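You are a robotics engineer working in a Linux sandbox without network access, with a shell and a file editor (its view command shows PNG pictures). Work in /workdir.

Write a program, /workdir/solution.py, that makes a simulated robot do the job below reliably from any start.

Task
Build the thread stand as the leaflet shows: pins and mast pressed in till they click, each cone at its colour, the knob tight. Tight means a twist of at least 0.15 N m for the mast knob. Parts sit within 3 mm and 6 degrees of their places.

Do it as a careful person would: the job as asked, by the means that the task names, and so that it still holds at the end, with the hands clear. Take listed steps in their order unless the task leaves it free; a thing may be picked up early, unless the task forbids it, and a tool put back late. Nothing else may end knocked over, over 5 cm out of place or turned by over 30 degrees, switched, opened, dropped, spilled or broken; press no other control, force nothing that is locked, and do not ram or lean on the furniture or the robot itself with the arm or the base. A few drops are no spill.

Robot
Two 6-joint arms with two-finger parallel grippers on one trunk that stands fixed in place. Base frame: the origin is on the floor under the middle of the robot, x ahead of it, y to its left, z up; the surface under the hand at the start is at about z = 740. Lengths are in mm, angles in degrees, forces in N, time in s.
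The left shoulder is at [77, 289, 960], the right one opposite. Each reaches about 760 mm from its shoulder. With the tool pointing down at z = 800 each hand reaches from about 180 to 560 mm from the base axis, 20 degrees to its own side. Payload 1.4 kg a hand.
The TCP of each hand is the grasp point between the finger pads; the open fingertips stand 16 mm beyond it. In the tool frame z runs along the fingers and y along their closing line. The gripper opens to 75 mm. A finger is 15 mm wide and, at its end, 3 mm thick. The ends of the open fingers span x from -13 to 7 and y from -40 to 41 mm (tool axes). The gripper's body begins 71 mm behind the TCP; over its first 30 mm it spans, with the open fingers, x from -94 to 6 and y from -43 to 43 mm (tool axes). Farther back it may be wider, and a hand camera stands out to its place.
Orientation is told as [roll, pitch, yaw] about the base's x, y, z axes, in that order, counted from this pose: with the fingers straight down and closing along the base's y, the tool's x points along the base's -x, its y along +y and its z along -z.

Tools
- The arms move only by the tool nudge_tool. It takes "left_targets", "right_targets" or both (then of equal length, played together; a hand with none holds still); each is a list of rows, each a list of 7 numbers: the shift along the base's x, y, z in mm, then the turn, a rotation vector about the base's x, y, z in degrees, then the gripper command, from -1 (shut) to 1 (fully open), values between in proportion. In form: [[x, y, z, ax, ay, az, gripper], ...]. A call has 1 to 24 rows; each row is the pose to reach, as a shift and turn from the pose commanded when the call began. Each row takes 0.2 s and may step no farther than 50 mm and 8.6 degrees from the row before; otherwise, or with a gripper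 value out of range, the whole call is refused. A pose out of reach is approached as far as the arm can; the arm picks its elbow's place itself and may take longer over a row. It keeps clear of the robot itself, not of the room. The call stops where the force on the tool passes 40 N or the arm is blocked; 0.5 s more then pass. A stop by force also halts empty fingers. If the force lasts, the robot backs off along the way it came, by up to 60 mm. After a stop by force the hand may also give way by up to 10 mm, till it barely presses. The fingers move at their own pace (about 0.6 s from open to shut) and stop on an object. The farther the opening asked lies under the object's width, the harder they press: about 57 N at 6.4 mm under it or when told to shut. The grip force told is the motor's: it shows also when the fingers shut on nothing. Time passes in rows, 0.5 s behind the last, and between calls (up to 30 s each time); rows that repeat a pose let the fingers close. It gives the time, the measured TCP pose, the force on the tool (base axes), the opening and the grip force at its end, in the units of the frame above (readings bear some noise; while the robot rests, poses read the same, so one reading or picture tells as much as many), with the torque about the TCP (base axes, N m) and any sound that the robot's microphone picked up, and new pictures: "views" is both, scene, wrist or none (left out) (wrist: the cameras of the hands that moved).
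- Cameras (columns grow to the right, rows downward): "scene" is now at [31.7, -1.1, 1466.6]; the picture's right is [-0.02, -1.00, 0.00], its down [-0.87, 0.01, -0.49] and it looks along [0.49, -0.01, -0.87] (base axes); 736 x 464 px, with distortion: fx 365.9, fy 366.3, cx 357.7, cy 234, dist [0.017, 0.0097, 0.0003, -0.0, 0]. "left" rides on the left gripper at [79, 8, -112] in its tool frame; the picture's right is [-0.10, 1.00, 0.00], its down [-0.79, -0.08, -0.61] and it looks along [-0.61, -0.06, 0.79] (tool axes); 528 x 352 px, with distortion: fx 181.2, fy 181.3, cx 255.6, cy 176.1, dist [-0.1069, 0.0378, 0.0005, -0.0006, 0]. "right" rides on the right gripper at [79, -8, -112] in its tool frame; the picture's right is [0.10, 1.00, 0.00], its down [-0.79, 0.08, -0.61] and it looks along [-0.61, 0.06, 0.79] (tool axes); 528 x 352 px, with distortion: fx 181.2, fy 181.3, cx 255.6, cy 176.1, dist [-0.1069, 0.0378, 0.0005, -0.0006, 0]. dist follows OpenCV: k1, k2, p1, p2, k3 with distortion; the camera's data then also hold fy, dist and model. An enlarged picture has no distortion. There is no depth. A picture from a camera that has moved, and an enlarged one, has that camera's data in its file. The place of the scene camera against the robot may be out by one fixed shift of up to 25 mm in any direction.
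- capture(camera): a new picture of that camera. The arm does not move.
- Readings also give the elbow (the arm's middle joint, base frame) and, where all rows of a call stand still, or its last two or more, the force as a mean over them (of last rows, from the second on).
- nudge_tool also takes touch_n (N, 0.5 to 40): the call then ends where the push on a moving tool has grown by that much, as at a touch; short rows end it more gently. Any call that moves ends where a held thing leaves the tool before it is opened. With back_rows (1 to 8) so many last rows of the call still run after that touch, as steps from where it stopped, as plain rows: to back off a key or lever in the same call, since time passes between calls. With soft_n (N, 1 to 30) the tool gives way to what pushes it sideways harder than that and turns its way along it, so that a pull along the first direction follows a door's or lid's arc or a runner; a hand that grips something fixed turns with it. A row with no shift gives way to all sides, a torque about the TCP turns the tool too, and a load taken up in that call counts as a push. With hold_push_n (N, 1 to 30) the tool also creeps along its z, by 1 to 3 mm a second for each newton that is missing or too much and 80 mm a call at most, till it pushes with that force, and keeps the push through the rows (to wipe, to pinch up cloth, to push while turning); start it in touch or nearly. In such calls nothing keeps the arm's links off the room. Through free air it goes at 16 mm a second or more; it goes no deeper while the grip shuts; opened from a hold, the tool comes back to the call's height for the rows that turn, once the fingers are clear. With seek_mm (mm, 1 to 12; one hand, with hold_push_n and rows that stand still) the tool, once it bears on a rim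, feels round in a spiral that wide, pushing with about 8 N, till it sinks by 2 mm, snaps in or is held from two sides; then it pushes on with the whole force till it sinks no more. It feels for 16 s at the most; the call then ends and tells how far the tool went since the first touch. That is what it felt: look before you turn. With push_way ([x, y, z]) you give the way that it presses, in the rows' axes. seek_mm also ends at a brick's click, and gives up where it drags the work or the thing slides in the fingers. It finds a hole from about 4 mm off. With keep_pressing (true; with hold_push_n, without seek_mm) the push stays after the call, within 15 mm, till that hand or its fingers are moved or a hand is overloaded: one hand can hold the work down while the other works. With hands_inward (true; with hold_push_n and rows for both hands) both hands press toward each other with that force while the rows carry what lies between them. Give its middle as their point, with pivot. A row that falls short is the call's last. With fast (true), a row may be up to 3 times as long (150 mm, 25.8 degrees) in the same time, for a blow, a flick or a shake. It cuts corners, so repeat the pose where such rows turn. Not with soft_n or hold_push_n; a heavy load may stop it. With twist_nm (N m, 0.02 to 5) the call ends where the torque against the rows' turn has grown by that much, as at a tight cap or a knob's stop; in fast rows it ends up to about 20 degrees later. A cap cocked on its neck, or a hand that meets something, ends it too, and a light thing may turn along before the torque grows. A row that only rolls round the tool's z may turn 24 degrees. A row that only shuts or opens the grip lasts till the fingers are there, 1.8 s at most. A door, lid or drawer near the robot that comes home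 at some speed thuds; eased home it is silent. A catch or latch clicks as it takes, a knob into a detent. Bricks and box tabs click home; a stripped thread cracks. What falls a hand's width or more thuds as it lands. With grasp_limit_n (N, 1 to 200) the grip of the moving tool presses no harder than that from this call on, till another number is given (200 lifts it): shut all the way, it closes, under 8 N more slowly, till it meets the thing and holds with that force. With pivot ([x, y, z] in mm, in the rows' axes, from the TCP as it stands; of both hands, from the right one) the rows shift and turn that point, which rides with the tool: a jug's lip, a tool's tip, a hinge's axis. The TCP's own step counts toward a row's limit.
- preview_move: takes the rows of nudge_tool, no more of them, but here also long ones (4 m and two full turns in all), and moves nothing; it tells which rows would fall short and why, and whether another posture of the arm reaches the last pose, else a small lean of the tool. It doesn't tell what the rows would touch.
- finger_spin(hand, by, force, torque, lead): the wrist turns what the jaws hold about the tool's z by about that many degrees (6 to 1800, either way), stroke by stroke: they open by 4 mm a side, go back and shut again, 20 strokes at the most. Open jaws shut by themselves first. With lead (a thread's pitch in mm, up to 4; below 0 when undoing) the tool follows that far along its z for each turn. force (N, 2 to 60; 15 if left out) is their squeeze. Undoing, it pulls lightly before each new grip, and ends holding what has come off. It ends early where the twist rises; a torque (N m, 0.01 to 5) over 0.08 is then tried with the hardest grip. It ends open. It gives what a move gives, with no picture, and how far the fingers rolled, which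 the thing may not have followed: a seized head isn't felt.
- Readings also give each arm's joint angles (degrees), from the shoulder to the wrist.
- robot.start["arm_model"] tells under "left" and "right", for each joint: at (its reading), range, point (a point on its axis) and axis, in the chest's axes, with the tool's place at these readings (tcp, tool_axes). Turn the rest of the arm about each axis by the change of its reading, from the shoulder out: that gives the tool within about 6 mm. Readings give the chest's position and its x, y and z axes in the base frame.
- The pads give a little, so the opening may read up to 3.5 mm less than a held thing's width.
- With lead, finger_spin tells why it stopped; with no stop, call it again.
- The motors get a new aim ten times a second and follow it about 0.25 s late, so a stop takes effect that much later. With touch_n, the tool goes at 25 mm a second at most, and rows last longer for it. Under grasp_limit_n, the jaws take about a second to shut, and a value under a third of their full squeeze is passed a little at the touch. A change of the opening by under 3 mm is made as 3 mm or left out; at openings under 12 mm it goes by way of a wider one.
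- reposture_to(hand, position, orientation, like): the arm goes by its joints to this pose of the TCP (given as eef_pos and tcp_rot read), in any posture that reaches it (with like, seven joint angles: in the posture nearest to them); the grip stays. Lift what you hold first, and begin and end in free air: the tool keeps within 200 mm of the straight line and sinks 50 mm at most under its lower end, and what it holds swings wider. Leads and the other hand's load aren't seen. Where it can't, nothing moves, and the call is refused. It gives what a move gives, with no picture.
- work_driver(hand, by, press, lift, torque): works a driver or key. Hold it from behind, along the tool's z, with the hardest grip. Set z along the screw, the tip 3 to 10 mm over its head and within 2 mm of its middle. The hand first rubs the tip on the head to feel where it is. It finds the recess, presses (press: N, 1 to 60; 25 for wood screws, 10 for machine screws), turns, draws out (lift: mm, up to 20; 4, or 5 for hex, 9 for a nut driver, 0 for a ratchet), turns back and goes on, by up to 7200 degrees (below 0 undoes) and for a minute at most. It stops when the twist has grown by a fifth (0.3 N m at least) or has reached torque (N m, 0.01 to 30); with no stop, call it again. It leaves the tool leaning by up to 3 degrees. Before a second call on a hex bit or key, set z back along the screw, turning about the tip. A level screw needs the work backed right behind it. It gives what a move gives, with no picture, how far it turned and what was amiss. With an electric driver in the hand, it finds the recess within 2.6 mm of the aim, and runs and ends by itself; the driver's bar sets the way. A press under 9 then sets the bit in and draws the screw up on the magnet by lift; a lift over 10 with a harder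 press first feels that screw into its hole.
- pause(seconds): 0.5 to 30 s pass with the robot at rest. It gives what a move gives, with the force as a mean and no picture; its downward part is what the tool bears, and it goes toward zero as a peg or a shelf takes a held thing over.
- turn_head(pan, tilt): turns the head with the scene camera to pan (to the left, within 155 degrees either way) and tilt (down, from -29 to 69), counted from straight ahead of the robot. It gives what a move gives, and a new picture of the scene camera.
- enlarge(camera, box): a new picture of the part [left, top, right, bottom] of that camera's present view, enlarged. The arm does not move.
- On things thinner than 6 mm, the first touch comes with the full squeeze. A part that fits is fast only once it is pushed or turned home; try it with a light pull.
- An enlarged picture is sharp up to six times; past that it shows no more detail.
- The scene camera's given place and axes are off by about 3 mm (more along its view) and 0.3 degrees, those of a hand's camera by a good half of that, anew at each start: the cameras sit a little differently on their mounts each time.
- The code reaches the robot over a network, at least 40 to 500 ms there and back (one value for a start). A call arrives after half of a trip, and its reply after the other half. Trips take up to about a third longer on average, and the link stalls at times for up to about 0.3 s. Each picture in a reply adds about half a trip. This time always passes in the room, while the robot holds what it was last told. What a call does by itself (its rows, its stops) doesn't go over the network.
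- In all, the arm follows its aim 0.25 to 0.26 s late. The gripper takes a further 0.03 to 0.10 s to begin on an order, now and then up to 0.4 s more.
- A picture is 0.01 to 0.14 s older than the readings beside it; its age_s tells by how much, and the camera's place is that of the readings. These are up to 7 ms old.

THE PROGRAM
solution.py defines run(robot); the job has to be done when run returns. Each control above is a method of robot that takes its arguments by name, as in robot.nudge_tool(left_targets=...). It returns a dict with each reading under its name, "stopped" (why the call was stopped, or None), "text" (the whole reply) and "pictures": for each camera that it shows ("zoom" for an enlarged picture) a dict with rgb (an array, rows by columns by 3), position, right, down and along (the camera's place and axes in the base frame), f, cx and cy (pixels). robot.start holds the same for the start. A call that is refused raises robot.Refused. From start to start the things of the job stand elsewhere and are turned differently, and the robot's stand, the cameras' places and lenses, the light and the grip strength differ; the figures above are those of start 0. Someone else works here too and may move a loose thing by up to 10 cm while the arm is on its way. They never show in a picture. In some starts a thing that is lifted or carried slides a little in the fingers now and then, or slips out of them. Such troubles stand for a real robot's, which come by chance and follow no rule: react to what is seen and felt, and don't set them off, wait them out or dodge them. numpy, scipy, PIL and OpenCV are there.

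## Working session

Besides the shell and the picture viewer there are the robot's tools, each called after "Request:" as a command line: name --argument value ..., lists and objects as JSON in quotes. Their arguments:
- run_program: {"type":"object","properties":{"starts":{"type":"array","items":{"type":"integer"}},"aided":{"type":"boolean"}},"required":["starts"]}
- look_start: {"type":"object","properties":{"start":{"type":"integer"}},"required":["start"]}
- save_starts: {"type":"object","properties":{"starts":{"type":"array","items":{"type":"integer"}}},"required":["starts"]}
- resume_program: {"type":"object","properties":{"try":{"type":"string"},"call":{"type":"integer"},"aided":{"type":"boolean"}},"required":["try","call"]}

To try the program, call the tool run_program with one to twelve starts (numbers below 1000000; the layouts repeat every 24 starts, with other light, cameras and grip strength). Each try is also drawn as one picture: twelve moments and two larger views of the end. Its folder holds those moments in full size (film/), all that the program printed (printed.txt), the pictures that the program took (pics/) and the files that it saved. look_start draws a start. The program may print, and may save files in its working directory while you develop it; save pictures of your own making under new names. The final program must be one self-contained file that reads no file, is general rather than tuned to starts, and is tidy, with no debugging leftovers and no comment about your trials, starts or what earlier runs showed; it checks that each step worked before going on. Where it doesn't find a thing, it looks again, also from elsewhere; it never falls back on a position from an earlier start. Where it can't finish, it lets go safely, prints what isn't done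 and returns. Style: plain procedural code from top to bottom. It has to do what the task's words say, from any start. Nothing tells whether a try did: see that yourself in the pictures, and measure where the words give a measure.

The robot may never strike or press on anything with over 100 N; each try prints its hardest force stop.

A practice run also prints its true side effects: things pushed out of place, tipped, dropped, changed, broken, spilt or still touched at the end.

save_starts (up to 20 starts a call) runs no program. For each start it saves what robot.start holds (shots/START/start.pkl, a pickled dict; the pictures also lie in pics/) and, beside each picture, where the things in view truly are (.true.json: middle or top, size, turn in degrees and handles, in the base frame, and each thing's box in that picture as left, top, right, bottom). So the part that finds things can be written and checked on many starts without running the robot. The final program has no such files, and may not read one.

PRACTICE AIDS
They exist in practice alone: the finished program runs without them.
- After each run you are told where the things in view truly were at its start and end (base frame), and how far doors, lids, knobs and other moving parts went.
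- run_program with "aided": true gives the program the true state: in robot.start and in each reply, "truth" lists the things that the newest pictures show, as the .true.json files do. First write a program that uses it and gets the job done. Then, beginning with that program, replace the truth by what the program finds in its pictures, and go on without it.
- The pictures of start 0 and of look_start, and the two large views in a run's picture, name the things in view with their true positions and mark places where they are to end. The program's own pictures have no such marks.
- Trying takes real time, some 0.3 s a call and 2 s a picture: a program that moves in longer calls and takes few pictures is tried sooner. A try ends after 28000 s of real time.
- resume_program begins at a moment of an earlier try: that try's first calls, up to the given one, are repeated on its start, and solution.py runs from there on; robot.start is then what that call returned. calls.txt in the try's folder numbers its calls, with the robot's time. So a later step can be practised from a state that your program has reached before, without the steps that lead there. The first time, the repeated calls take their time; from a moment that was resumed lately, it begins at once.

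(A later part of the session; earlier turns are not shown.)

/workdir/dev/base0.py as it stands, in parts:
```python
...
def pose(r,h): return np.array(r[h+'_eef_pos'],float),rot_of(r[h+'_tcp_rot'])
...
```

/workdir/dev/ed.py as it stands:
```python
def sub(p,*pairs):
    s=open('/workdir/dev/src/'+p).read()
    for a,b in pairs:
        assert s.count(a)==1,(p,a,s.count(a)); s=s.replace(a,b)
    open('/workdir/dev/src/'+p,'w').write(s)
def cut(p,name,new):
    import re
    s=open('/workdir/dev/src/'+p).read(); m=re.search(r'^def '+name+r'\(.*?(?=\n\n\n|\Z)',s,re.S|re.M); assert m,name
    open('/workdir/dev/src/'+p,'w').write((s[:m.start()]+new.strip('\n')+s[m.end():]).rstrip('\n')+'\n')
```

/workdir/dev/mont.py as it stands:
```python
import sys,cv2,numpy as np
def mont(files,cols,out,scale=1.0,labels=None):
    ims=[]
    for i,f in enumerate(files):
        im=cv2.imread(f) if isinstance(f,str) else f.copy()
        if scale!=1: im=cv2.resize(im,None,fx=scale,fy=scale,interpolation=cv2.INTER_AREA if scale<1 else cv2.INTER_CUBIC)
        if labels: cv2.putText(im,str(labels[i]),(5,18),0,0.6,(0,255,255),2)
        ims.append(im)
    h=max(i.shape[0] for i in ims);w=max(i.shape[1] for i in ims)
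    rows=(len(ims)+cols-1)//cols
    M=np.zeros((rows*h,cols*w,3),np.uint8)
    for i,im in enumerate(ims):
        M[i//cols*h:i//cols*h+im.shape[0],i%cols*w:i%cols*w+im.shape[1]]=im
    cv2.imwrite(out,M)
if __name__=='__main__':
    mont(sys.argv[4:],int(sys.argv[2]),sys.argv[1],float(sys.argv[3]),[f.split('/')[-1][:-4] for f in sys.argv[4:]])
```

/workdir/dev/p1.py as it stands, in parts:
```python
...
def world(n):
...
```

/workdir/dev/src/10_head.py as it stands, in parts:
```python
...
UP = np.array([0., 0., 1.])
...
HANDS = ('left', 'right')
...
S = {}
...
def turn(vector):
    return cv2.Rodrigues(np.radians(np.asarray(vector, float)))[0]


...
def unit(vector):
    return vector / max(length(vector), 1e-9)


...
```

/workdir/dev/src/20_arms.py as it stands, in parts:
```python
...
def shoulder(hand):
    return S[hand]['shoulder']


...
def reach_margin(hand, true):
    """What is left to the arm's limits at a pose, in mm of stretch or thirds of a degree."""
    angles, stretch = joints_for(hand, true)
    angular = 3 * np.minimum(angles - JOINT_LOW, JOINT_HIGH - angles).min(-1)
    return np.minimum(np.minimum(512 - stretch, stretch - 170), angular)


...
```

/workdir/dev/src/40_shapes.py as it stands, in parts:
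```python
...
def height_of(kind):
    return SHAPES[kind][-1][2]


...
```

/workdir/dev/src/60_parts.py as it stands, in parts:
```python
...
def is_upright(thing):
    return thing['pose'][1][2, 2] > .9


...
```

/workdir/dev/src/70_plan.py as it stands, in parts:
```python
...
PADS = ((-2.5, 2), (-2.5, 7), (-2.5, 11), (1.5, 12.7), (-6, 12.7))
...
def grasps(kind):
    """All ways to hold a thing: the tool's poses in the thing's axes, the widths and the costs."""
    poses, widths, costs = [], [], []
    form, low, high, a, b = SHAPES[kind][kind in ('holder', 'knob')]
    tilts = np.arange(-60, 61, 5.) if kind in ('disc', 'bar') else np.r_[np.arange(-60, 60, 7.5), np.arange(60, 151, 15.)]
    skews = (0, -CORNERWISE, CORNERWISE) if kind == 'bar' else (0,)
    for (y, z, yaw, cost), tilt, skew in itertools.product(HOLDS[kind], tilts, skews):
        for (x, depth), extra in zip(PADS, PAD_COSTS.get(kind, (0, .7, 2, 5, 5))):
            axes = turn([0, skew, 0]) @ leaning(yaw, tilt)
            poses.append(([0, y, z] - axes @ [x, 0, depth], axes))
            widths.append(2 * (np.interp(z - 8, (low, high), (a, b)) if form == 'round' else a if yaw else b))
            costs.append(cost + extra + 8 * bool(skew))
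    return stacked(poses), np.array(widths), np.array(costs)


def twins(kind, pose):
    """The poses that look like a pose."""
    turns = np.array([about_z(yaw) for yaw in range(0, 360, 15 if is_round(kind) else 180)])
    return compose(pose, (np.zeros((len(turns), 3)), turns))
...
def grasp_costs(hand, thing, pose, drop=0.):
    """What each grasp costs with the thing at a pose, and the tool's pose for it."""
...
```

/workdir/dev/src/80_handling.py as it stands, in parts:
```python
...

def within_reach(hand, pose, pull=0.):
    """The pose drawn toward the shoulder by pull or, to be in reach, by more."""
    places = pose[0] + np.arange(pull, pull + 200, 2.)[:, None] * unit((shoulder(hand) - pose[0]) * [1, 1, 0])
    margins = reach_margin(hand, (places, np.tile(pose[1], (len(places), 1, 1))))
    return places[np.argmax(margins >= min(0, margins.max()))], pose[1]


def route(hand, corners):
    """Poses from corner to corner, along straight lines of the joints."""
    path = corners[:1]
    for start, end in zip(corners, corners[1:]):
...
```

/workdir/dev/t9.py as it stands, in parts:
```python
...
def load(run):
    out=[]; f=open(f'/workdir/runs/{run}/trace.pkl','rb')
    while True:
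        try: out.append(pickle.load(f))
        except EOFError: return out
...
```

```bash
cd /workdir/dev; cat off.py | head -30; cat p1.py | head -40; export OMP_NUM_THREADS=1; (timeout 550 python3 mock.py 0 1 2 3 4 5 6 8 9 10 11 > /tmp/m1.txt 2>&1 &  timeout 550 python3 mock.py 12 14 15 16 17 18 19 20 21 22 23 > /tmp/m2.txt 2>&1; wait); grep -n -E "==|TROUBLE|rows|out of reach|travel|Error" /tmp/m1.txt /tmp/m2.txt | sed -E 's/^(.{0,14}).*(travel|out of reach|TROUBLE)/\1 \2/' | cut -c1-200
```

```text
"""offline harness: from off import *"""
import sys,glob,pickle,os
sys.path.insert(0,'/workdir/dev')
from mont import mont
for f in ['/workdir/dev/src/10_head.py','/workdir/dev/src/05_dev.py']+sorted(glob.glob('/workdir/dev/src/[2-9]*.py')):
    exec(compile(open(f).read(),f,'exec'))
def log(*a): print(*a)
class Fake:
    def __init__(s,start): s.start=start
def load_start(n):
    st=pickle.load(open(f'/workdir/shots/{n%24}/start.pkl','rb'))
    S.clear(); S.update(robot=Fake(st),reading=st,fixed=[],parts=[],head_error=np.zeros(6)); start_arms(); return st
def survey(n):
    load_start(n); d=pickle.load(open(f'/workdir/runs/006_start{n}/survey.pkl','rb'))
    b=[t for t in d['truth'] if t['name']=='thread guide bar'][0]['centre']; S['true_base']=(np.array([b[0]+170,b[1]-10,769.]),EYE3)
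    S['head']=d['scene']; vs=[view_of(p,'scene') for p in d['tiles']+d['close']]
    whole=view_of(d['scene'],'scene')
    S['base']=spot_base(whole); fit_base([whole],(10,10,3,15,.1,.1),(7,5,4,3,2,2))
    for v in vs: v['pose']=displaced(camera_pose(v),S['head_error'])
    S['labels']=('yellow','green','red','blue')
    sh=fit_base(vs[:8],(5,5,1,8,.25,.25),(8,6,4,3,2,1.5),S['labels'])
    for v in vs+[whole]: v['pose']=displaced(camera_pose(v),S['head_error'])
    S['marks']=placed(base_edges(S['labels']),S['base'])
    S['fixed']=[dict(kind='mat',pose=on_base(-70,0,TABLE-DECK)),dict(kind='cleats',pose=on_base(-9.5,0,MAT-DECK)),dict(kind='base',pose=on_base(-9.5,0,MAT-DECK))]
    return d,vs,whole
def from_truth(p): return compose(compose(S['base'],inverse(S['true_base'])),(np.array(p,float),EYE3))
def draw(view,*sets,box=None,k=1):
    im=np.ascontiguousarray(view['rgb'][:,:,::-1]); o=np.zeros(2)
    if box is not None:
        px=project(view,box); o=np.maximum(px.min(0)-12,0).astype(int); e=(px.max(0)+12).astype(int); im=im[o[1]:e[1],o[0]:e[0]]
from off import *
import json,time
def world(n):
    load_start(n); T={}
    for c in ('scene','left','right'):
        for t in json.load(open(f'/workdir/shots/{n}/pics/000_{c}.true.json'))['things']: T[(t['name'],tuple(t['centre']))]=t
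    b=[t for t in T.values() if 'bar' in t['name']][0]['centre']; S['base']=(np.array([b[0]+170,b[1]-10,769.]),EYE3); S['labels']=('yellow','green','red','blue')
    S['fixed']=[dict(kind='mat',pose=on_base(-70,0,TABLE-DECK)),dict(kind='cleats',pose=on_base(-9.5,0,MAT-DECK)),dict(kind='base',pose=on_base(-9.5,0,MAT-DECK)),
      dict(kind='plate',pose=(np.array([2,0,743.]),EYE3)),dict(kind='rack',pose=on_base(55,-280,-18)),dict(kind='block',pose=on_base(-190,-310,-18)),dict(kind='leaflet',pose=(on_base(140,0,-29)[0],turn([0,30,0])))]
    P=[dict(kind='pin',pose=on_base(55,-212.5-45*k,-18)) for k in range(4)]+[dict(kind='mast',pose=on_base(-190,-310,-18)),dict(kind='bar',pose=on_base(-170,10,-10))]
    P+=[dict(kind='disc',pose=on_base(x,y,-10)) for x in(-195,-110) for y in(240,325)]
    for t in T.values():
        k=t['name'].split()[-1]
        if k in('cone','holder'):
            c=np.array(t['centre']); p=dict(kind=k)
            if k=='cone': p['colour']=t['name'].split()[0]
            if t['tilt']>30:
                yaw=(t['yaw']+90 if k=='holder' else heading(c-S['base'][0]-[60,325,0])*.5)
                p['pose']=resting_pose(k,about_z(yaw)@turn(RESTS[k][1]),np.r_[c[:2],TABLE])
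            else: p['pose']=(np.r_[c[:2],t['foot_top_z'][0]],EYE3)
            P.append(p)
    P.append(dict(kind='knob',pose=on_base(-110,-185,-18)))
    S['parts']=P
def desc(m):
    def one(t):
        a=joints_for(m['hand'],t)[0]; return f"t{np.degrees(np.arccos(-t[1][2,2])):.0f}m{reach_margin(m['hand'],t):.0f}"
    return f"{m['hand'][0].upper()}{m['cost']:.0f}({one(m['take'])}>{one(m['give'])}{'' if m['last'] else ' via' if m['place'][1][2,2]>.9 else ' LAY'})"
if __name__=='__main__':
  for n in map(int,sys.argv[1:]):
    world(n); t0=time.time(); print('==',n,S['base'][0])
    for kind,z,ys in (('pin',-12,PIN_HOLES),('disc',0,PIN_HOLES[::-1]),('holder',4.8,PIN_HOLES),('cone',4.8,PIN_HOLES[::-1]),('mast',-12,(0,)),('bar',148.3,(0,)),('knob',162,(0,))):
        ys=list(ys); o=[]; cnt=0
        while ys and cnt<14:
            cnt+=1; best=None
            for rank,y in enumerate(ys if kind=='cone' else ys[:1]):
                for p in sorted(S['parts'],key=lambda p:not is_upright(p)):
                    if p['kind']==kind and not p.get('done') and (kind!='cone' or p['colour']==S['labels'][PIN_HOLES.index(y)]):
                        m=plan(p,on_base(0,y,z),best['rank']-1.5*rank if best else np.inf)
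                        if m: best=dict(m,y=y,rank=m['cost']+1.5*rank)
            if not best: o.append('FAIL'); y=ys.pop(0); continue
/tmp/m1.txt:1:== 0
/tmp/m1.txt:2: travel right 1120 80 -4.915397390101578 17
/tmp/m1.txt:4:  rows 2299 calls 298 cpu 14
/tmp/m1.txt:5:== 1
/tmp/m1.txt:6: travel right 1120 80 -0.2751251898842497 23
/tmp/m1.txt:8:  rows 2357 calls 313 cpu 19
/tmp/m1.txt:9:== 2
/tmp/m1.txt:10 travel right 1120 80 -2.450131425115835 19
/tmp/m1.txt:12:  rows 2318 calls 300 cpu 10
/tmp/m1.txt:13:== 3
/tmp/m1.txt:14 travel right 1120 80 -0.13705086785521559 23
/tmp/m1.txt:16:  rows 2241 calls 298 cpu 14
/tmp/m1.txt:17:== 4
/tmp/m1.txt:18 travel right 1120 80 -6.483726907873574 25
/tmp/m1.txt:19 out of reach right [ 236.5 -427.   993.2] -16.4308930432954 (array([-61.8,  14.4, 102.1,  93.5,  64.5,  37.4]), np.float64(370.4278845278804))
/tmp/m1.txt:20 out of reach right [ 225.9 -414.1 1020. ] -32.706140558728265 (array([-62.5,  10. , 101.4,  98.9,  64.8,  36.8]), np.float64(372.6125272612194))
/tmp/m1.txt:21 travel right 1120 80 -2.104401092363169 19
/tmp/m1.txt:23:  rows 2463 calls 319 cpu 21
/tmp/m1.txt:24:== 5
/tmp/m1.txt:25 travel right 1120 80 -2.455427469312994 19
/tmp/m1.txt:27:  rows 2325 calls 303 cpu 11
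/tmp/m1.txt:28:== 6
/tmp/m1.txt:29 travel right 1120 80 -0.1383236862218311 23
/tmp/m1.txt:31:  rows 2346 calls 313 cpu 17
/tmp/m1.txt:32:== 8
/tmp/m1.txt:33 TROUBLE hunt holder
/tmp/m1.txt:35:  rows 1382 calls 180 cpu 7
/tmp/m1.txt:36:== 9
/tmp/m1.txt:37 travel right 1120 80 -1.1755543672988509 19
/tmp/m1.txt:38 travel right 1120 80 -0.1389025065753593 23
/tmp/m1.txt:40:  rows 2389 calls 316 cpu 16
/tmp/m1.txt:41:== 10
/tmp/m1.txt:42 travel left 1120 80 -1.644625717955968 20
/tmp/m1.txt:44:  rows 2250 calls 298 cpu 17
/tmp/m1.txt:45:== 11
/tmp/m1.txt:46 travel right 1120 80 -0.27205615314749565 23
/tmp/m1.txt:48:  rows 2269 calls 300 cpu 16
/tmp/m2.txt:1:== 12
/tmp/m2.txt:2: travel right 1120 80 -0.2616871425782463 23
/tmp/m2.txt:4:  rows 2254 calls 299 cpu 15
/tmp/m2.txt:5:== 14
/tmp/m2.txt:6: travel left 1120 80 -1.6444375354196552 20
/tmp/m2.txt:8:  rows 2297 calls 302 cpu 14
/tmp/m2.txt:9:== 15
/tmp/m2.txt:10 travel right 1120 80 -0.8236805234702587 13
/tmp/m2.txt:11 travel right 1120 80 -2.1152967172593122 21
/tmp/m2.txt:12 travel right 1120 80 -0.270809919511386 23
/tmp/m2.txt:14:  rows 2367 calls 314 cpu 19
/tmp/m2.txt:15:== 16
/tmp/m2.txt:16 out of reach right [ 280.2 -125.4  956.1] -10.276127598376945 (array([ 53.3,  30.2,  83.5,  91.4, 107.3, -32.9]), np.float64(423.56036785992563))
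/tmp/m2.txt:17 out of reach right [ 262.7 -140.   975.6] -16.136870826649215 (array([ 54.2,  24.5,  87.5,  93.4, 106.9, -32.1]), np.float64(413.17240614635494))
/tmp/m2.txt:18 out of reach right [ 244.9 -156.2  992.8] -21.997614053969627 (array([ 55.1,  18.9,  91.4,  95.3, 106.6, -31.2]), np.float64(402.29698767963566))
/tmp/m2.txt:19 out of reach right [ 227.1 -173.7 1007.6] -27.85835728129622 (array([ 56. ,  13.3,  95.3,  97.3, 106.2, -30.4]), np.float64(390.94701097927265))
/tmp/m2.txt:20 out of reach right [ 209.4 -192.4 1020. ] -33.71910050861433 (array([ 56.8,   7.6,  99.3,  99.2, 105.8, -29.5]), np.float64(379.13594370507036))
/tmp/m2.txt:22:  rows 2439 calls 318 cpu 15
/tmp/m2.txt:23:== 17
/tmp/m2.txt:24 out of reach right [ 310.4 -454.1  884.8] -8.02835400245364 (array([-44.2,  47.8,  76.6,  90.7,  73.3,  22.6]), np.float64(440.4694953934863))
/tmp/m2.txt:25 out of reach right [ 295.8 -448.8  914.6] -17.135250297805925 (array([-45.1,  42.3,  79.3,  93.7,  73.8,  21.8]), np.float64(434.04967006004233))
/tmp/m2.txt:26 out of reach right [ 280.  -441.6  942.8] -26.24214659299139 (array([-46. ,  36.8,  82. ,  96.7,  74.4,  21. ]), np.float64(427.3922921519844))
/tmp/m2.txt:27 out of reach right [ 263.1 -432.4  969.3] -35.349042887944975 (array([-47. ,  31.2,  84.7,  99.8,  74.9,  20.2]), np.float64(420.50102072806595))
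/tmp/m2.txt:28 out of reach right [ 245.3 -421.3  993.8] -44.45593918326823 (array([-47.9,  25.7,  87.4, 102.8,  75.4,  19.5]), np.float64(413.3796441969547))
/tmp/m2.txt:29 out of reach right [ 226.8 -408.4 1016.3] -53.56283547850656 (array([-48.8,  20.2,  90.1, 105.9,  76. ,  18.7]), np.float64(406.03207838699507))
/tmp/m2.txt:30 out of reach right [ 207.8 -393.9 1036.5] -62.669731773760105 (array([-49.7,  14.7,  92.7, 108.9,  76.5,  17.9]), np.float64(398.46236457232516))
/tmp/m2.txt:31 out of reach right [ 188.5 -377.9 1054.4] -71.7766280690794 (array([-50.6,   9.2,  95.4, 111.9,  77. ,  17.1]), np.float64(390.67466745588627))
/tmp/m2.txt:32 out of reach right [ 169.2 -360.6 1070. ] -80.88352436432821 (array([-51.6,   3.7,  98.1, 115. ,  77.6,  16.4]), np.float64(382.67327311853916))
/tmp/m2.txt:34:  rows 2352 calls 310 cpu 17
/tmp/m2.txt:35:== 18
/tmp/m2.txt:36 out of reach right [ 200.2 -494.2 1053.9] -13.742697691010903 (array([-53.6,   4.7,  82.8,  92.6,  90. ,  -3.6]), np.float64(425.4994379673542))
/tmp/m2.txt:37 out of reach right [ 190.8 -481.2 1077.1] -30.08848699488459 (array([-53.5,   2.9,  79.1,  98. ,  90. ,  -3.5]), np.float64(434.60254599803153))
/tmp/m2.txt:38 out of reach right [ 180.2 -466.4 1099.2] -46.43427629875819 (array([-53.5,   1.1,  75.4, 103.5,  90. ,  -3.5]), np.float64(443.2639604169826))
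/tmp/m2.txt:39 out of reach right [ 168.3 -450.1 1120. ] -62.780065602631836 (array([-53.4,  -0.7,  71.8, 108.9,  90. ,  -3.4]), np.float64(451.47484307949577))
/tmp/m2.txt:40 out of reach right [ 180.1 -426.3 1115.4] -69.24359432943278 (array([-47.8,  -0.1,  73.6, 111.1,  88.4,  -0.9]), np.float64(447.50166714038255))
/tmp/m2.txt:41 out of reach right [ 188.5 -401.9 1112.2] -75.70712305623458 (array([-42.2,   0.4,  75.4, 113.2,  86.7,   1.7]), np.float64(443.41891050950846))
/tmp/m2.txt:42 out of reach right [ 193.6 -377.4 1110.5] -82.17065178303633 (array([-36.6,   1. ,  77.2, 115.4,  85.1,   4.3]), np.float64(439.227576671186))
/tmp/m2.txt:43 out of reach right [ 195.5 -353.3 1110.1] -88.6341805098383 (array([-31. ,   1.6,  79. , 117.5,  83.5,   6.8]), np.float64(434.9286959062715))
/tmp/m2.txt:44 out of reach right [ 194.5 -329.9 1111. ] -95.09770923663993 (array([-25.4,   2.2,  80.8, 119.7,  81.9,   9.4]), np.float64(430.5233250531359))
/tmp/m2.txt:45 out of reach right [ 191.  -307.6 1113. ] -101.56123796344215 (array([-19.8,   2.8,  82.6, 121.9,  80.2,  12. ]), np.float64(426.01254726343706))
/tmp/m2.txt:46 out of reach right [ 185.3 -286.6 1116. ] -108.02476669024387 (array([-14.2,   3.3,  84.4, 124. ,  78.6,  14.5]), np.float64(421.397471752897))
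/tmp/m2.txt:47 out of reach right [ 177.8 -267.1 1120. ] -114.48829541704553 (array([ -8.6,   3.9,  86.1, 126.2,  77. ,  17.1]), np.float64(416.67923354732085))
/tmp/m2.txt:49:  rows 2331 calls 311 cpu 16
/tmp/m2.txt:50:== 19
/tmp/m2.txt:51 out of reach right [ 280.2 -125.4  956.1] -10.135356538221188 (array([ 53.3,  30.1,  83.6,  91.4, 107.3, -32.9]), np.float64(423.2695774794139))
/tmp/m2.txt:52 out of reach right [ 262.7 -140.   975.6] -16.0140413763376 (array([ 54.2,  24.5,  87.6,  93.3, 106.9, -32. ]), np.float64(412.8859236161724))
/tmp/m2.txt:53 out of reach right [ 244.9 -156.2  992.8] -21.892726214124252 (array([ 55.1,  18.8,  91.5,  95.3, 106.6, -31.2]), np.float64(402.0168393629173))
/tmp/m2.txt:54 out of reach right [ 227.1 -173.8 1007.6] -27.77141105196253 (array([ 56. ,  13.2,  95.4,  97.3, 106.2, -30.3]), np.float64(390.67517123343174))
/tmp/m2.txt:55 out of reach right [ 209.4 -192.5 1020. ] -33.6500958897919 (array([ 56.9,   7.6,  99.4,  99.2, 105.8, -29.5]), np.float64(378.87433059726334))
/tmp/m2.txt:57:  rows 2447 calls 316 cpu 13
/tmp/m2.txt:58:== 20
/tmp/m2.txt:59 out of reach right [ 329.8 -497.6  874.4] -8.085511708948516 (array([-50.6,  53.5,  67.9,  90.7,  68. ,  31.1]), np.float64(459.6769934636791))
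/tmp/m2.txt:60 out of reach right [ 313.1 -490.1  900.3] -12.430153814361859 (array([-51.7,  47.6,  72.8,  92.1,  68.6,  30.1]), np.float64(449.31426409628256))
/tmp/m2.txt:61 out of reach right [ 295.4 -480.3  924.5] -16.774795919722038 (array([-52.9,  41.6,  77.6,  93.6,  69.3,  29.1]), np.float64(438.14547005305934))
/tmp/m2.txt:62 out of reach right [ 277.  -468.3  946.5] -21.11943802422539 (array([-54. ,  35.7,  82.5,  95. ,  69.9,  28.1]), np.float64(426.19072356081887))
/tmp/m2.txt:63 out of reach right [ 258.3 -454.3  966.3] -25.46408013008113 (array([-55.1,  29.7,  87.3,  96.5,  70.5,  27.1]), np.float64(413.47155901822026))
/tmp/m2.txt:64 out of reach right [ 239.3 -438.4  983.6] -29.808722235484325 (array([-56.2,  23.8,  92.2,  97.9,  71.1,  26.1]), np.float64(400.01089674132527))
/tmp/m2.txt:65 out of reach right [ 220.3 -420.8  998.4] -34.15336434091007 (array([-57.3,  17.8,  97.1,  99.4,  71.7,  25.1]), np.float64(385.83300495910566))
/tmp/m2.txt:66 out of reach right [ 201.6 -401.7 1010.6] -38.49800644625755 (array([-58.5,  11.9, 101.9, 100.8,  72.3,  24.1]), np.float64(370.9634603719285))
/tmp/m2.txt:67 out of reach right [ 183.4 -381.4 1020. ] -42.84264855162472 (array([-59.6,   5.9, 106.8, 102.3,  72.9,  23.1]), np.float64(355.4291077373392))
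/tmp/m2.txt:68 travel right 1120 80 -0.2711373381436566 23
/tmp/m2.txt:70:  rows 2292 calls 300 cpu 17
/tmp/m2.txt:71:== 21
/tmp/m2.txt:72 out of reach right [ 280.3 -125.4  956.1] -10.201931388554598 (array([ 53.3,  30.2,  83.6,  91.4, 107.3, -32.9]), np.float64(423.462424196855))
/tmp/m2.txt:73 out of reach right [ 262.7 -140.   975.6] -16.064804757436008 (array([ 54.2,  24.5,  87.5,  93.4, 106.9, -32. ]), np.float64(413.0702932458829))
/tmp/m2.txt:74 out of reach right [ 244.9 -156.2  992.8] -21.927678126077183 (array([ 55.1,  18.9,  91.4,  95.3, 106.6, -31.2]), np.float64(402.1908813928545))
/tmp/m2.txt:75 out of reach right [ 227.1 -173.7 1007.6] -27.790551494541432 (array([ 56. ,  13.2,  95.4,  97.3, 106.2, -30.4]), np.float64(390.8370904956442))
/tmp/m2.txt:76 out of reach right [ 209.4 -192.4 1020. ] -33.653424863048954 (array([ 56.8,   7.6,  99.3,  99.2, 105.8, -29.5]), np.float64(379.0223912917044))
/tmp/m2.txt:78:  rows 2340 calls 303 cpu 10
/tmp/m2.txt:79:== 22
/tmp/m2.txt:80 travel right 1120 80 -4.924306815020287 17
/tmp/m2.txt:82:  rows 2286 calls 298 cpu 15
/tmp/m2.txt:83:== 23
/tmp/m2.txt:84 out of reach right [ 280.2 -125.3  956.1] -10.06685749854833 (array([ 53.3,  30.1,  83.7,  91.4, 107.3, -32.9]), np.float64(423.1781753167199))
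/tmp/m2.txt:85 out of reach right [ 262.6 -139.9  975.6] -15.955392869231275 (array([ 54.2,  24.4,  87.6,  93.3, 106.9, -32.1]), np.float64(412.80072494854545))
/tmp/m2.txt:86 out of reach right [ 244.8 -156.1  992.8] -21.843928239457796 (array([ 55.1,  18.8,  91.5,  95.3, 106.6, -31.2]), np.float64(401.9389151896381))
/tmp/m2.txt:87 out of reach right [ 227.  -173.6 1007.6] -27.73246360979904 (array([ 55.9,  13.2,  95.4,  97.2, 106.2, -30.4]), np.float64(390.605558329964))
/tmp/m2.txt:88 out of reach right [ 209.3 -192.3 1020. ] -33.620998980046835 (array([ 56.8,   7.5,  99.4,  99.2, 105.8, -29.5]), np.float64(378.81402916155963))
/tmp/m2.txt:90:  rows 2385 calls 304 cpu 11
```

```bash
cd /workdir/dev; python3 - <<'EOF'
from ed import *
cut('80_handling.py','within_reach','''
def within_reach(hand, pose, pull=0.):
    """The pose drawn toward the shoulder by pull; to be in reach it is drawn further or tilted outward."""
    inward = unit((shoulder(hand) - pose[0]) * [1, 1, 0])
    pulls, tilts = (grid.ravel() for grid in np.meshgrid(np.arange(0, 200, 2.), np.arange(21)))
    turns = np.array([turn(2 * k * np.cross(UP, inward)) for k in range(21)])
    poses = pose[0] + (pull + pulls[:, None]) * inward, turns[tilts] @ pose[1]
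    best = np.argmin(pulls + 4 * tilts - 100 * np.minimum(reach_margin(hand, poses), 0))
    return poses[0][best], poses[1][best]
''')
EOF
export OMP_NUM_THREADS=1; sed -n 33p /tmp/m1.txt; sed -n 34p /tmp/m1.txt; python3 mock.py 17 18 20 23 | sed -E 's/^.*(travel|out of reach|TROUBLE)/\1/' | cut -c1-150; python3 - <<'EOF'
from p1 import *
world(8)
print(S['base'][0])
for t in S['parts']:
    if t['kind'] in('holder','cone'): print(t['kind'], t['pose'][0], t['pose'][1][:,2], t['pose'][0]-S['base'][0])
for t in S['parts']:
    if t['kind']=='holder' and not is_upright(t):
        for h in HANDS: print(h, grasp_costs(h,t,t['pose'])[0].min())
EOF
cat /workdir/shots/8/pics/000_scene.true.json | python3 -c "
import json,sys
for t in json.load(sys.stdin)['things']:
    if 'holder' in t['name']: print(t)"
```

```text
   pin R7(t38m106>t38m57)   pin R7(t30m71>t30m62)   pin R7(t30m66>t30m102)   pin R7(t30m57>t30m119)   disc R9(t20m44>t20m78)   disc R9(t30m37>t30m81)   disc R10(t35m32>t35m93)   disc L8(t30m99>t30m69)   holder L8(t30m58>t30m66)   holder R8(t30m36>t30m68)   holder R8(t23m62>t23m77)TROUBLE hunt holder

== 17
travel right 1120 80 -0.6031386958594958 23
   bar R11(t35m98>t35m44)   knob R9(t30m53>t30m50)
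  rows 2342 calls 310 cpu 18
== 18
travel right 1120 80 -0.5882984589747267 23
   bar R11(t35m98>t35m44)   knob R9(t30m53>t30m50)
  rows 2328 calls 311 cpu 16
== 20
travel right 1120 80 -0.42242885743336345 23
   bar R10(t25m100>t25m39)   knob R9(t30m45>t30m51)
  rows 2281 calls 300 cpu 18
== 23
travel right 1120 80 -0.5643056249314711 23
   bar R13(t30m37>t30m22)   knob R10(t38m63>t38m51)
  rows 2383 calls 304 cpu 10
[540. -90. 769.]
holder [ 441. -107.  751.] [0. 0. 1.] [-99. -17. -18.]
cone [515. 235. 751.] [0. 0. 1.] [-25. 325. -18.]
holder [ 305. -122.  751.] [0. 0. 1.] [-235.  -32.  -18.]
cone [600. 235. 751.] [0. 0. 1.] [ 60. 325. -18.]
holder [ 254.1 -377.5  753.5] [ 1.   0.  -0.1] [-285.9 -287.5  -15.5]
cone [515. 150. 751.] [0. 0. 1.] [-25. 240. -18.]
holder [ 364. -283.  751.] [0. 0. 1.] [-176. -193.  -18.]
cone [615. 157. 751.] [0. 0. 1.] [ 75. 247. -18.]
left inf
right inf
{'name': 'cone holder', 'centre': [441.0, -107.0, 766.0], 'size': [25.0, 25.0, 30.0], 'yaw': -94.0, 'tilt': 0, 'foot_top_z': [751.0, 781.0], 'box': [318, 258, 329, 271]}
{'name': 'cone holder', 'centre': [305.0, -122.0, 766.0], 'size': [25.0, 25.0, 30.0], 'yaw': -55.0, 'tilt': 0, 'foot_top_z': [751.0, 781.0], 'box': [342, 305, 354, 319]}
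{'name': 'cone holder', 'centre': [269.0, -377.0, 751.0], 'size': [25.0, 25.0, 30.0], 'yaw': -88.0, 'tilt': 98, 'foot_top_z': [733.0, 769.0], 'box': [447, 282, 462, 298]}
{'name': 'cone holder', 'centre': [364.0, -283.0, 766.0], 'size': [25.0, 25.0, 30.0], 'yaw': -30.0, 'tilt': 0, 'foot_top_z': [751.0, 781.0], 'box': [397, 260, 407, 274]}
```

```bash
cd /workdir/dev; python3 - <<'EOF'
from ed import *
sub('70_plan.py', ("""            costs.append(cost + extra + 8 * bool(skew))
""", """            costs.append(cost + extra + 8 * bool(skew))
    for side, (x, depth) in itertools.product((-90, 90), PADS[:3]) if kind == 'holder' else ():
        axes = turn([side, 0, 0])
        poses.append((height_of(kind) / 2 * UP - axes @ [x, 0, depth], axes))
        widths.append(height_of(kind))
        costs.append(2 + depth / 10)
"""), ('''the tool's poses in the thing's axes, the widths and the costs."""''', '''the tool's poses in the thing's axes, the widths and the costs.

    A holder that lies may also be taken by its ends.
    """'''))
EOF
export OMP_NUM_THREADS=1; python3 mock.py 8 4 | cut -c1-900
```

```text
== 8
   pin R7(t38m106>t38m57)   pin R7(t30m71>t30m62)   pin R7(t30m66>t30m102)   pin R7(t30m57>t30m119)   disc R9(t20m44>t20m78)   disc R9(t30m37>t30m81)   disc R10(t35m32>t35m93)   disc L8(t30m99>t30m69)   holder L8(t30m58>t30m66)   holder R8(t30m36>t30m68)   holder R8(t23m62>t23m77)   holder R26(t17m51>t8m48 LAY)   holder R12(t53m147>t45m54)   red R8(t45m32>t45m163)   green L7(t38m97>t38m51)   yellow L7(t30m150>t30m54)   blue R14(t60m4>t60m108)   mast R7(t30m76>t30m64)    travel right 1120 80 -0.5712305775205451 23
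   bar R13(t30m37>t30m22)   knob R10(t38m63>t38m51)
  rows 2482 calls 319 cpu 13
== 4
   pin R8(t45m135>t45m56)   pin R7(t38m103>t38m67)   pin R7(t30m71>t30m84)   pin R7(t30m67>t30m108)   disc R9(t30m41>t30m116)   disc L9(t40m67>t40m38)   disc L9(t30m97>t30m45)   disc L8(t25m34>t25m65)   holder L9(t30m124>t30m87)   holder R9(t30m38>t30m43)   holder R9(t23m48>t23m41)   holder R10(t38m112>t60m113)   red L8(t45m150>t45m49)   green L7(t30m76>t30m48)   yellow L7(t30m140>t30m74)   blue L27(t42m6>t40m107 LAY)   blue R10(t50m70>t45m49)   mast R7(t30m62>t30m39)   bar R14(t50m116>t50m24)   knob R10(t38m69>t38m38)
  rows 2467 calls 320 cpu 20
```

Request:
run_program --starts '[37,7,4,19,8,20]'

```text
start 37: the program ran to its end; ended at 1366 s after 883 calls; force stops 1, the hardest at 43 N; side effects: none; picture: runs/020_start37/film.png
truly, at the start (base frame, mm): felt disc middle [330.0, 385.0, 761.0], turned -90.0 degrees; cone holder middle [375.0, -168.0, 766.0], turned -86.0 degrees; yellow overlock cone middle [425.0, 403.0, 793.0], turned 90.0 degrees; felt disc middle [330.0, 300.0, 761.0], turned -90.0 degrees; cone holder middle [298.0, -116.0, 766.0], turned -33.0 degrees; green overlock cone middle [541.0, 420.0, 793.0], turned -57.0 degrees; felt disc middle [245.0, 385.0, 761.0], turned -90.0 degrees; cone holder middle [334.0, -267.0, 766.0], turned 99.0 degrees; red overlock cone middle [415.0, 300.0, 793.0], turned -90.0 degrees; felt disc middle [245.0, 300.0, 761.0], turned -90.0 degrees; cone holder middle [387.0, -229.0, 766.0], turned 3.0 degrees; blue overlock cone middle [512.0, 278.0, 793.0], turned -163.0 degrees; thread guide bar middle [270.0, 70.0, 763.0], turned -90.0 degrees; spool pin middle [495.0, -152.0, 792.0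], turned -90.0 degrees; spool pin middle [495.0, -197.0, 792.0], turned -90.0 degrees; spool pin middle [495.0, -242.0, 792.0], turned -90.0 degrees
truly, at the end (base frame, mm): felt disc middle [441.0, -61.0, 771.0], turned -155.0 degrees; yellow overlock cone middle [441.0, 184.0, 816.0], turned 30.0 degrees; felt disc middle [440.0, 9.0, 771.0], turned -149.0 degrees; cone holder middle [440.0, 183.0, 789.0], turned 26.0 degrees; green overlock cone middle [441.0, 114.0, 816.0], turned -101.0 degrees; felt disc middle [440.0, 184.0, 771.0], turned -134.0 degrees; cone holder middle [440.0, -61.0, 789.0], turned 129.0 degrees; red overlock cone middle [442.0, 8.0, 816.0], turned -148.0 degrees; felt disc middle [439.0, 114.0, 771.0], turned -90.0 degrees; blue overlock cone middle [441.0, -61.0, 816.0], turned 154.0 degrees; thread guide bar middle [440.0, 61.0, 921.0], turned -86.0 degrees; spool pin middle [439.0, 183.0, 798.0], turned -59.0 degrees; guide mast middle [440.0, 61.0, 846.0], turned 90.0 degrees; mast knob middle [440.0, 61.0, 941.0], turned 61.0 degrees; yellow t-shirt middle [467.0, -546.0, 766.0], its own corners (two of the hem, then the upper outer ends) [[485.0, -554.0, 741.0], [451.0, -495.0, 741.0], [429.0, -459.0, 745.0], [533.0, -619.0, 741.0]], the middle of its top edge [467.0, -431.0, 741.0], 24% lying open
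Stopped: a knob is not to be found. Not done: knob, last check.

start 7: the program ran to its end; ended at 1571 s after 1055 calls; force stops 1, the hardest at 41 N; side effects: none; picture: runs/020_start7/film.png
truly, at the start (base frame, mm): felt disc middle [480.0, 285.0, 761.0], turned -90.0 degrees; cone holder middle [566.0, -452.0, 751.0], turned 159.0 degrees; yellow overlock cone middle [576.0, 307.0, 793.0], turned 28.0 degrees; felt disc middle [480.0, 200.0, 761.0], turned -90.0 degrees; cone holder middle [359.0, -183.0, 766.0], turned 118.0 degrees; green overlock cone middle [674.0, 306.0, 793.0], turned 58.0 degrees; felt disc middle [395.0, 285.0, 761.0], turned -90.0 degrees; cone holder middle [465.0, -5.0, 766.0], turned -71.0 degrees; red overlock cone middle [556.0, 219.0, 793.0], turned -91.0 degrees; felt disc middle [395.0, 200.0, 761.0], turned -90.0 degrees; cone holder middle [327.0, -251.0, 755.0], turned 26.0 degrees; blue overlock cone middle [666.0, 203.0, 793.0], turned 10.0 degrees; thread guide bar middle [420.0, -30.0, 763.0], turned -90.0 degrees; spool pin middle [645.0, -253.0, 792.0], turned -90.0 degrees; spool pin middle [645.0, -298.0, 792.0], turned -90.0 degrees; spool pin middle [645.0, -343.0, 792.0], turned -90.0 degrees
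truly, at the end (base frame, mm): felt disc middle [591.0, 13.0, 771.0], turned -90.0 degrees; yellow overlock cone middle [592.0, 83.0, 816.0], turned -2.0 degrees; felt disc middle [591.0, -91.0, 771.0], turned -117.0 degrees; cone holder middle [591.0, 13.0, 789.0], turned 175.0 degrees; green overlock cone middle [590.0, 13.0, 816.0], turned 44.0 degrees; felt disc middle [591.0, 83.0, 771.0], turned -120.0 degrees; cone holder middle [590.0, 83.0, 789.0], turned -92.0 degrees; red overlock cone middle [590.0, -91.0, 816.0], turned -119.0 degrees; felt disc middle [591.0, -162.0, 771.0], turned -119.0 degrees; cone holder middle [590.0, -91.0, 789.0], turned 85.0 degrees; blue overlock cone middle [591.0, -161.0, 816.0], turned 10.0 degrees; thread guide bar middle [591.0, -39.0, 921.0], turned -84.0 degrees; spool pin middle [590.0, 13.0, 798.0], turned -61.0 degrees; guide mast middle [591.0, -39.0, 846.0], turned -90.0 degrees; mast knob middle [591.0, -39.0, 935.0], turned -57.0 degrees
Stopped: a bar is no longer in its place. Not done: last check.

start 4: the program ran to its end; ended at 1464 s after 984 calls; force stops 0; side effects: none; picture: runs/020_start4/film.png
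truly, at the start (base frame, mm): felt disc middle [430.0, 285.0, 761.0], turned -90.0 degrees; cone holder middle [283.0, -449.0, 751.0], turned 164.0 degrees; yellow overlock cone middle [530.0, 321.0, 793.0], turned -180.0 degrees; felt disc middle [430.0, 200.0, 761.0], turned -90.0 degrees; cone holder middle [309.0, -122.0, 766.0], turned -63.0 degrees; green overlock cone middle [595.0, 311.0, 793.0], turned -102.0 degrees; felt disc middle [345.0, 285.0, 761.0], turned -90.0 degrees; cone holder middle [348.0, -240.0, 766.0], turned -120.0 degrees; red overlock cone middle [521.0, 168.0, 793.0], turned 81.0 degrees; felt disc middle [345.0, 200.0, 761.0], turned -90.0 degrees; cone holder middle [409.0, -385.0, 766.0], turned -139.0 degrees; blue overlock cone middle [721.0, 234.0, 758.0], turned 100.0 degrees; thread guide bar middle [370.0, -30.0, 763.0], turned -90.0 degrees; spool pin middle [595.0, -253.0, 792.0], turned -90.0 degrees; spool pin middle [595.0, -298.0, 792.0], turned -90.0 degrees; spool pin middle [595.0, -343.0, 792.0], turned -90.0 degrees
truly, at the end (base frame, mm): felt disc middle [540.0, 12.0, 771.0], turned -90.0 degrees; cone holder middle [538.0, -161.0, 789.0], turned -120.0 degrees; yellow overlock cone middle [540.0, 83.0, 816.0], turned 135.0 degrees; felt disc middle [540.0, -92.0, 771.0], turned -102.0 degrees; cone holder middle [540.0, 83.0, 789.0], turned -81.0 degrees; green overlock cone middle [538.0, 13.0, 816.0], turned -133.0 degrees; felt disc middle [541.0, 83.0, 771.0], turned -135.0 degrees; cone holder middle [539.0, 13.0, 789.0], turned -88.0 degrees; red overlock cone middle [539.0, -93.0, 816.0], turned 52.0 degrees; felt disc middle [539.0, -162.0, 771.0], turned -119.0 degrees; cone holder middle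 [539.0, -92.0, 789.0], turned -30.0 degrees; blue overlock cone middle [537.0, -162.0, 816.0], turned 14.0 degrees; thread guide bar middle [540.0, -39.0, 921.0], turned -92.0 degrees; spool pin middle [540.0, 83.0, 798.0], turned -45.0 degrees; guide mast middle [540.0, -39.0, 846.0], turned -91.0 degrees; mast knob middle [540.0, -39.0, 935.0], turned 175.0 degrees
Stopped: the knob does not come tight. Not done: knob, last check.

start 19: the program ran to its end; ended at 1104 s after 713 calls; force stops 3, the hardest at 44 N; side effects: none; picture: runs/020_start19/film.png
truly, at the start (base frame, mm): felt disc middle [430.0, 235.0, 761.0], turned -90.0 degrees; cone holder middle [311.0, -130.0, 766.0], turned -48.0 degrees; yellow overlock cone middle [515.0, 235.0, 793.0], turned -90.0 degrees; felt disc middle [430.0, 150.0, 761.0], turned -90.0 degrees; cone holder middle [459.0, -279.0, 766.0], turned 125.0 degrees; green overlock cone middle [731.0, 247.0, 758.0], turned 95.0 degrees; felt disc middle [345.0, 235.0, 761.0], turned -90.0 degrees; cone holder middle [452.0, -458.0, 766.0], turned 118.0 degrees; red overlock cone middle [524.0, 129.0, 793.0], turned 43.0 degrees; felt disc middle [345.0, 150.0, 761.0], turned -90.0 degrees; cone holder middle [617.0, -479.0, 755.0], turned 169.0 degrees; blue overlock cone middle [601.0, 167.0, 793.0], turned -177.0 degrees; thread guide bar middle [370.0, -80.0, 763.0], turned -90.0 degrees; spool pin middle [595.0, -303.0, 792.0], turned -90.0 degrees; spool pin middle [595.0, -348.0, 792.0], turned -90.0 degrees; spool pin middle [595.0, -393.0, 792.0], turned -90.0 degrees
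truly, at the end (base frame, mm): felt disc middle [541.0, 32.0, 771.0], turned -119.0 degrees; cone holder middle [541.0, -143.0, 789.0], turned -48.0 degrees; yellow overlock cone middle [542.0, 32.0, 816.0], turned -104.0 degrees; felt disc middle [540.0, -142.0, 771.0], turned -166.0 degrees; cone holder middle [541.0, 32.0, 789.0], turned 138.0 degrees; green overlock cone middle [731.0, 247.0, 758.0], turned 95.0 degrees; felt disc middle [541.0, -38.0, 771.0], turned -135.0 degrees; cone holder middle [542.0, -38.0, 789.0], turned 147.0 degrees; red overlock cone middle [540.0, -143.0, 816.0], turned 13.0 degrees; felt disc middle [540.0, -211.0, 771.0], turned -119.0 degrees; blue overlock cone middle [541.0, -212.0, 816.0], turned 168.0 degrees; thread guide bar middle [370.0, -80.0, 763.0], turned -90.0 degrees; spool pin middle [540.0, 32.0, 798.0], turned -60.0 degrees; spool pin middle [541.0, -37.0, 799.0], turned -45.0 degrees; guide mast middle [350.0, -400.0, 840.0], turned -90.0 degrees; mast knob middle [411.0, -204.0, 761.0], turned 92.0 degrees
Stopped: a cone is not in its place. Not done: cones, mast, guide bar, knob, last check.

start 8: the program ran to its end; ended at 1384 s after 943 calls; force stops 0; side effects: none; picture: runs/020_start8/film.png
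truly, at the start (base frame, mm): felt disc middle [430.0, 235.0, 761.0], turned -90.0 degrees; cone holder middle [441.0, -107.0, 766.0], turned -94.0 degrees; yellow overlock cone middle [515.0, 235.0, 793.0], turned -90.0 degrees; felt disc middle [430.0, 150.0, 761.0], turned -90.0 degrees; cone holder middle [305.0, -122.0, 766.0], turned -55.0 degrees; green overlock cone middle [600.0, 235.0, 793.0], turned -90.0 degrees; felt disc middle [345.0, 235.0, 761.0], turned -90.0 degrees; cone holder middle [269.0, -377.0, 751.0], turned -88.0 degrees; red overlock cone middle [515.0, 150.0, 793.0], turned -90.0 degrees; felt disc middle [345.0, 150.0, 761.0], turned -90.0 degrees; cone holder middle [364.0, -283.0, 766.0], turned -30.0 degrees; blue overlock cone middle [615.0, 157.0, 793.0], turned 20.0 degrees; thread guide bar middle [370.0, -80.0, 763.0], turned -90.0 degrees; spool pin middle [595.0, -303.0, 792.0], turned -90.0 degrees; spool pin middle [595.0, -348.0, 792.0], turned -90.0 degrees; spool pin middle [595.0, -393.0, 792.0], turned -90.0 degrees
truly, at the end (base frame, mm): felt disc middle [540.0, 32.0, 771.0], turned -104.0 degrees; cone holder middle [540.0, 32.0, 789.0], turned -60.0 degrees; yellow overlock cone middle [541.0, 33.0, 816.0], turned -105.0 degrees; felt disc middle [541.0, -212.0, 771.0], turned -118.0 degrees; cone holder middle [540.0, -39.0, 789.0], turned -82.0 degrees; green overlock cone middle [677.0, 264.0, 764.0], turned -61.0 degrees; felt disc middle [539.0, -39.0, 771.0], turned -135.0 degrees; cone holder middle [540.0, -143.0, 789.0], turned 156.0 degrees; red overlock cone middle [539.0, -143.0, 816.0], turned -120.0 degrees; felt disc middle [541.0, -143.0, 771.0], turned -105.0 degrees; cone holder middle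 [540.0, -212.0, 789.0], turned -40.0 degrees; blue overlock cone middle [540.0, -213.0, 816.0], turned 4.0 degrees; thread guide bar middle [370.0, -80.0, 763.0], turned -90.0 degrees; spool pin middle [539.0, -38.0, 798.0], turned -60.0 degrees; guide mast middle [350.0, -400.0, 840.0], turned -89.0 degrees; mast knob middle [456.0, -327.0, 761.0], turned -20.0 degrees
Stopped: a cone is not to be found. Not done: cones, mast, guide bar, knob, last check.

start 20: the program ran to its end; ended at 612 s after 398 calls; force stops 0; side effects: none; picture: runs/020_start20/film.png
truly, at the start (base frame, mm): felt disc middle [380.0, 235.0, 761.0], turned -90.0 degrees; cone holder middle [286.0, -453.0, 766.0], turned -98.0 degrees; yellow overlock cone middle [467.0, 244.0, 793.0], turned 145.0 degrees; felt disc middle [380.0, 150.0, 761.0], turned -90.0 degrees; cone holder middle [556.0, -508.0, 751.0], turned -29.0 degrees; green overlock cone middle [563.0, 247.0, 793.0], turned -111.0 degrees; felt disc middle [295.0, 235.0, 761.0], turned -90.0 degrees; cone holder middle [372.0, -502.0, 751.0], turned -178.0 degrees; red overlock cone middle [473.0, 124.0, 793.0], turned -61.0 degrees; felt disc middle [295.0, 150.0, 761.0], turned -90.0 degrees; cone holder middle [371.0, -148.0, 766.0], turned 64.0 degrees; blue overlock cone middle [639.0, 211.0, 782.0], turned -174.0 degrees; thread guide bar middle [320.0, -80.0, 763.0], turned -90.0 degrees; spool pin middle [545.0, -303.0, 792.0], turned -90.0 degrees; spool pin middle [545.0, -348.0, 792.0], turned -90.0 degrees; spool pin middle [545.0, -393.0, 792.0], turned -90.0 degrees
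truly, at the end (base frame, mm): felt disc middle [492.0, -142.0, 771.0], turned -151.0 degrees; cone holder middle [286.0, -453.0, 766.0], turned -98.0 degrees; yellow overlock cone middle [467.0, 244.0, 793.0], turned 145.0 degrees; felt disc middle [457.0, -214.0, 771.0], turned -60.0 degrees; cone holder middle [556.0, -508.0, 751.0], turned -29.0 degrees; green overlock cone middle [563.0, 247.0, 793.0], turned -111.0 degrees; felt disc middle [491.0, -38.0, 771.0], turned 162.0 degrees; cone holder middle [372.0, -502.0, 751.0], turned -178.0 degrees; red overlock cone middle [473.0, 124.0, 793.0], turned -61.0 degrees; felt disc middle [491.0, -211.0, 775.0], turned -136.0 degrees; cone holder middle [371.0, -148.0, 766.0], turned 64.0 degrees; blue overlock cone middle [639.0, 211.0, 782.0], turned -174.0 degrees; thread guide bar middle [320.0, -80.0, 763.0], turned -90.0 degrees; spool pin middle [491.0, 32.0, 798.0], turned -60.0 degrees; spool pin middle [491.0, -142.0, 798.0], turned -72.0 degrees; spool pin middle [491.0, -38.0, 799.0], turned -60.0 degrees
Stopped: a disc is not to be found. Not done: felt discs, holders, cones, mast, guide bar, knob, last check.
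```

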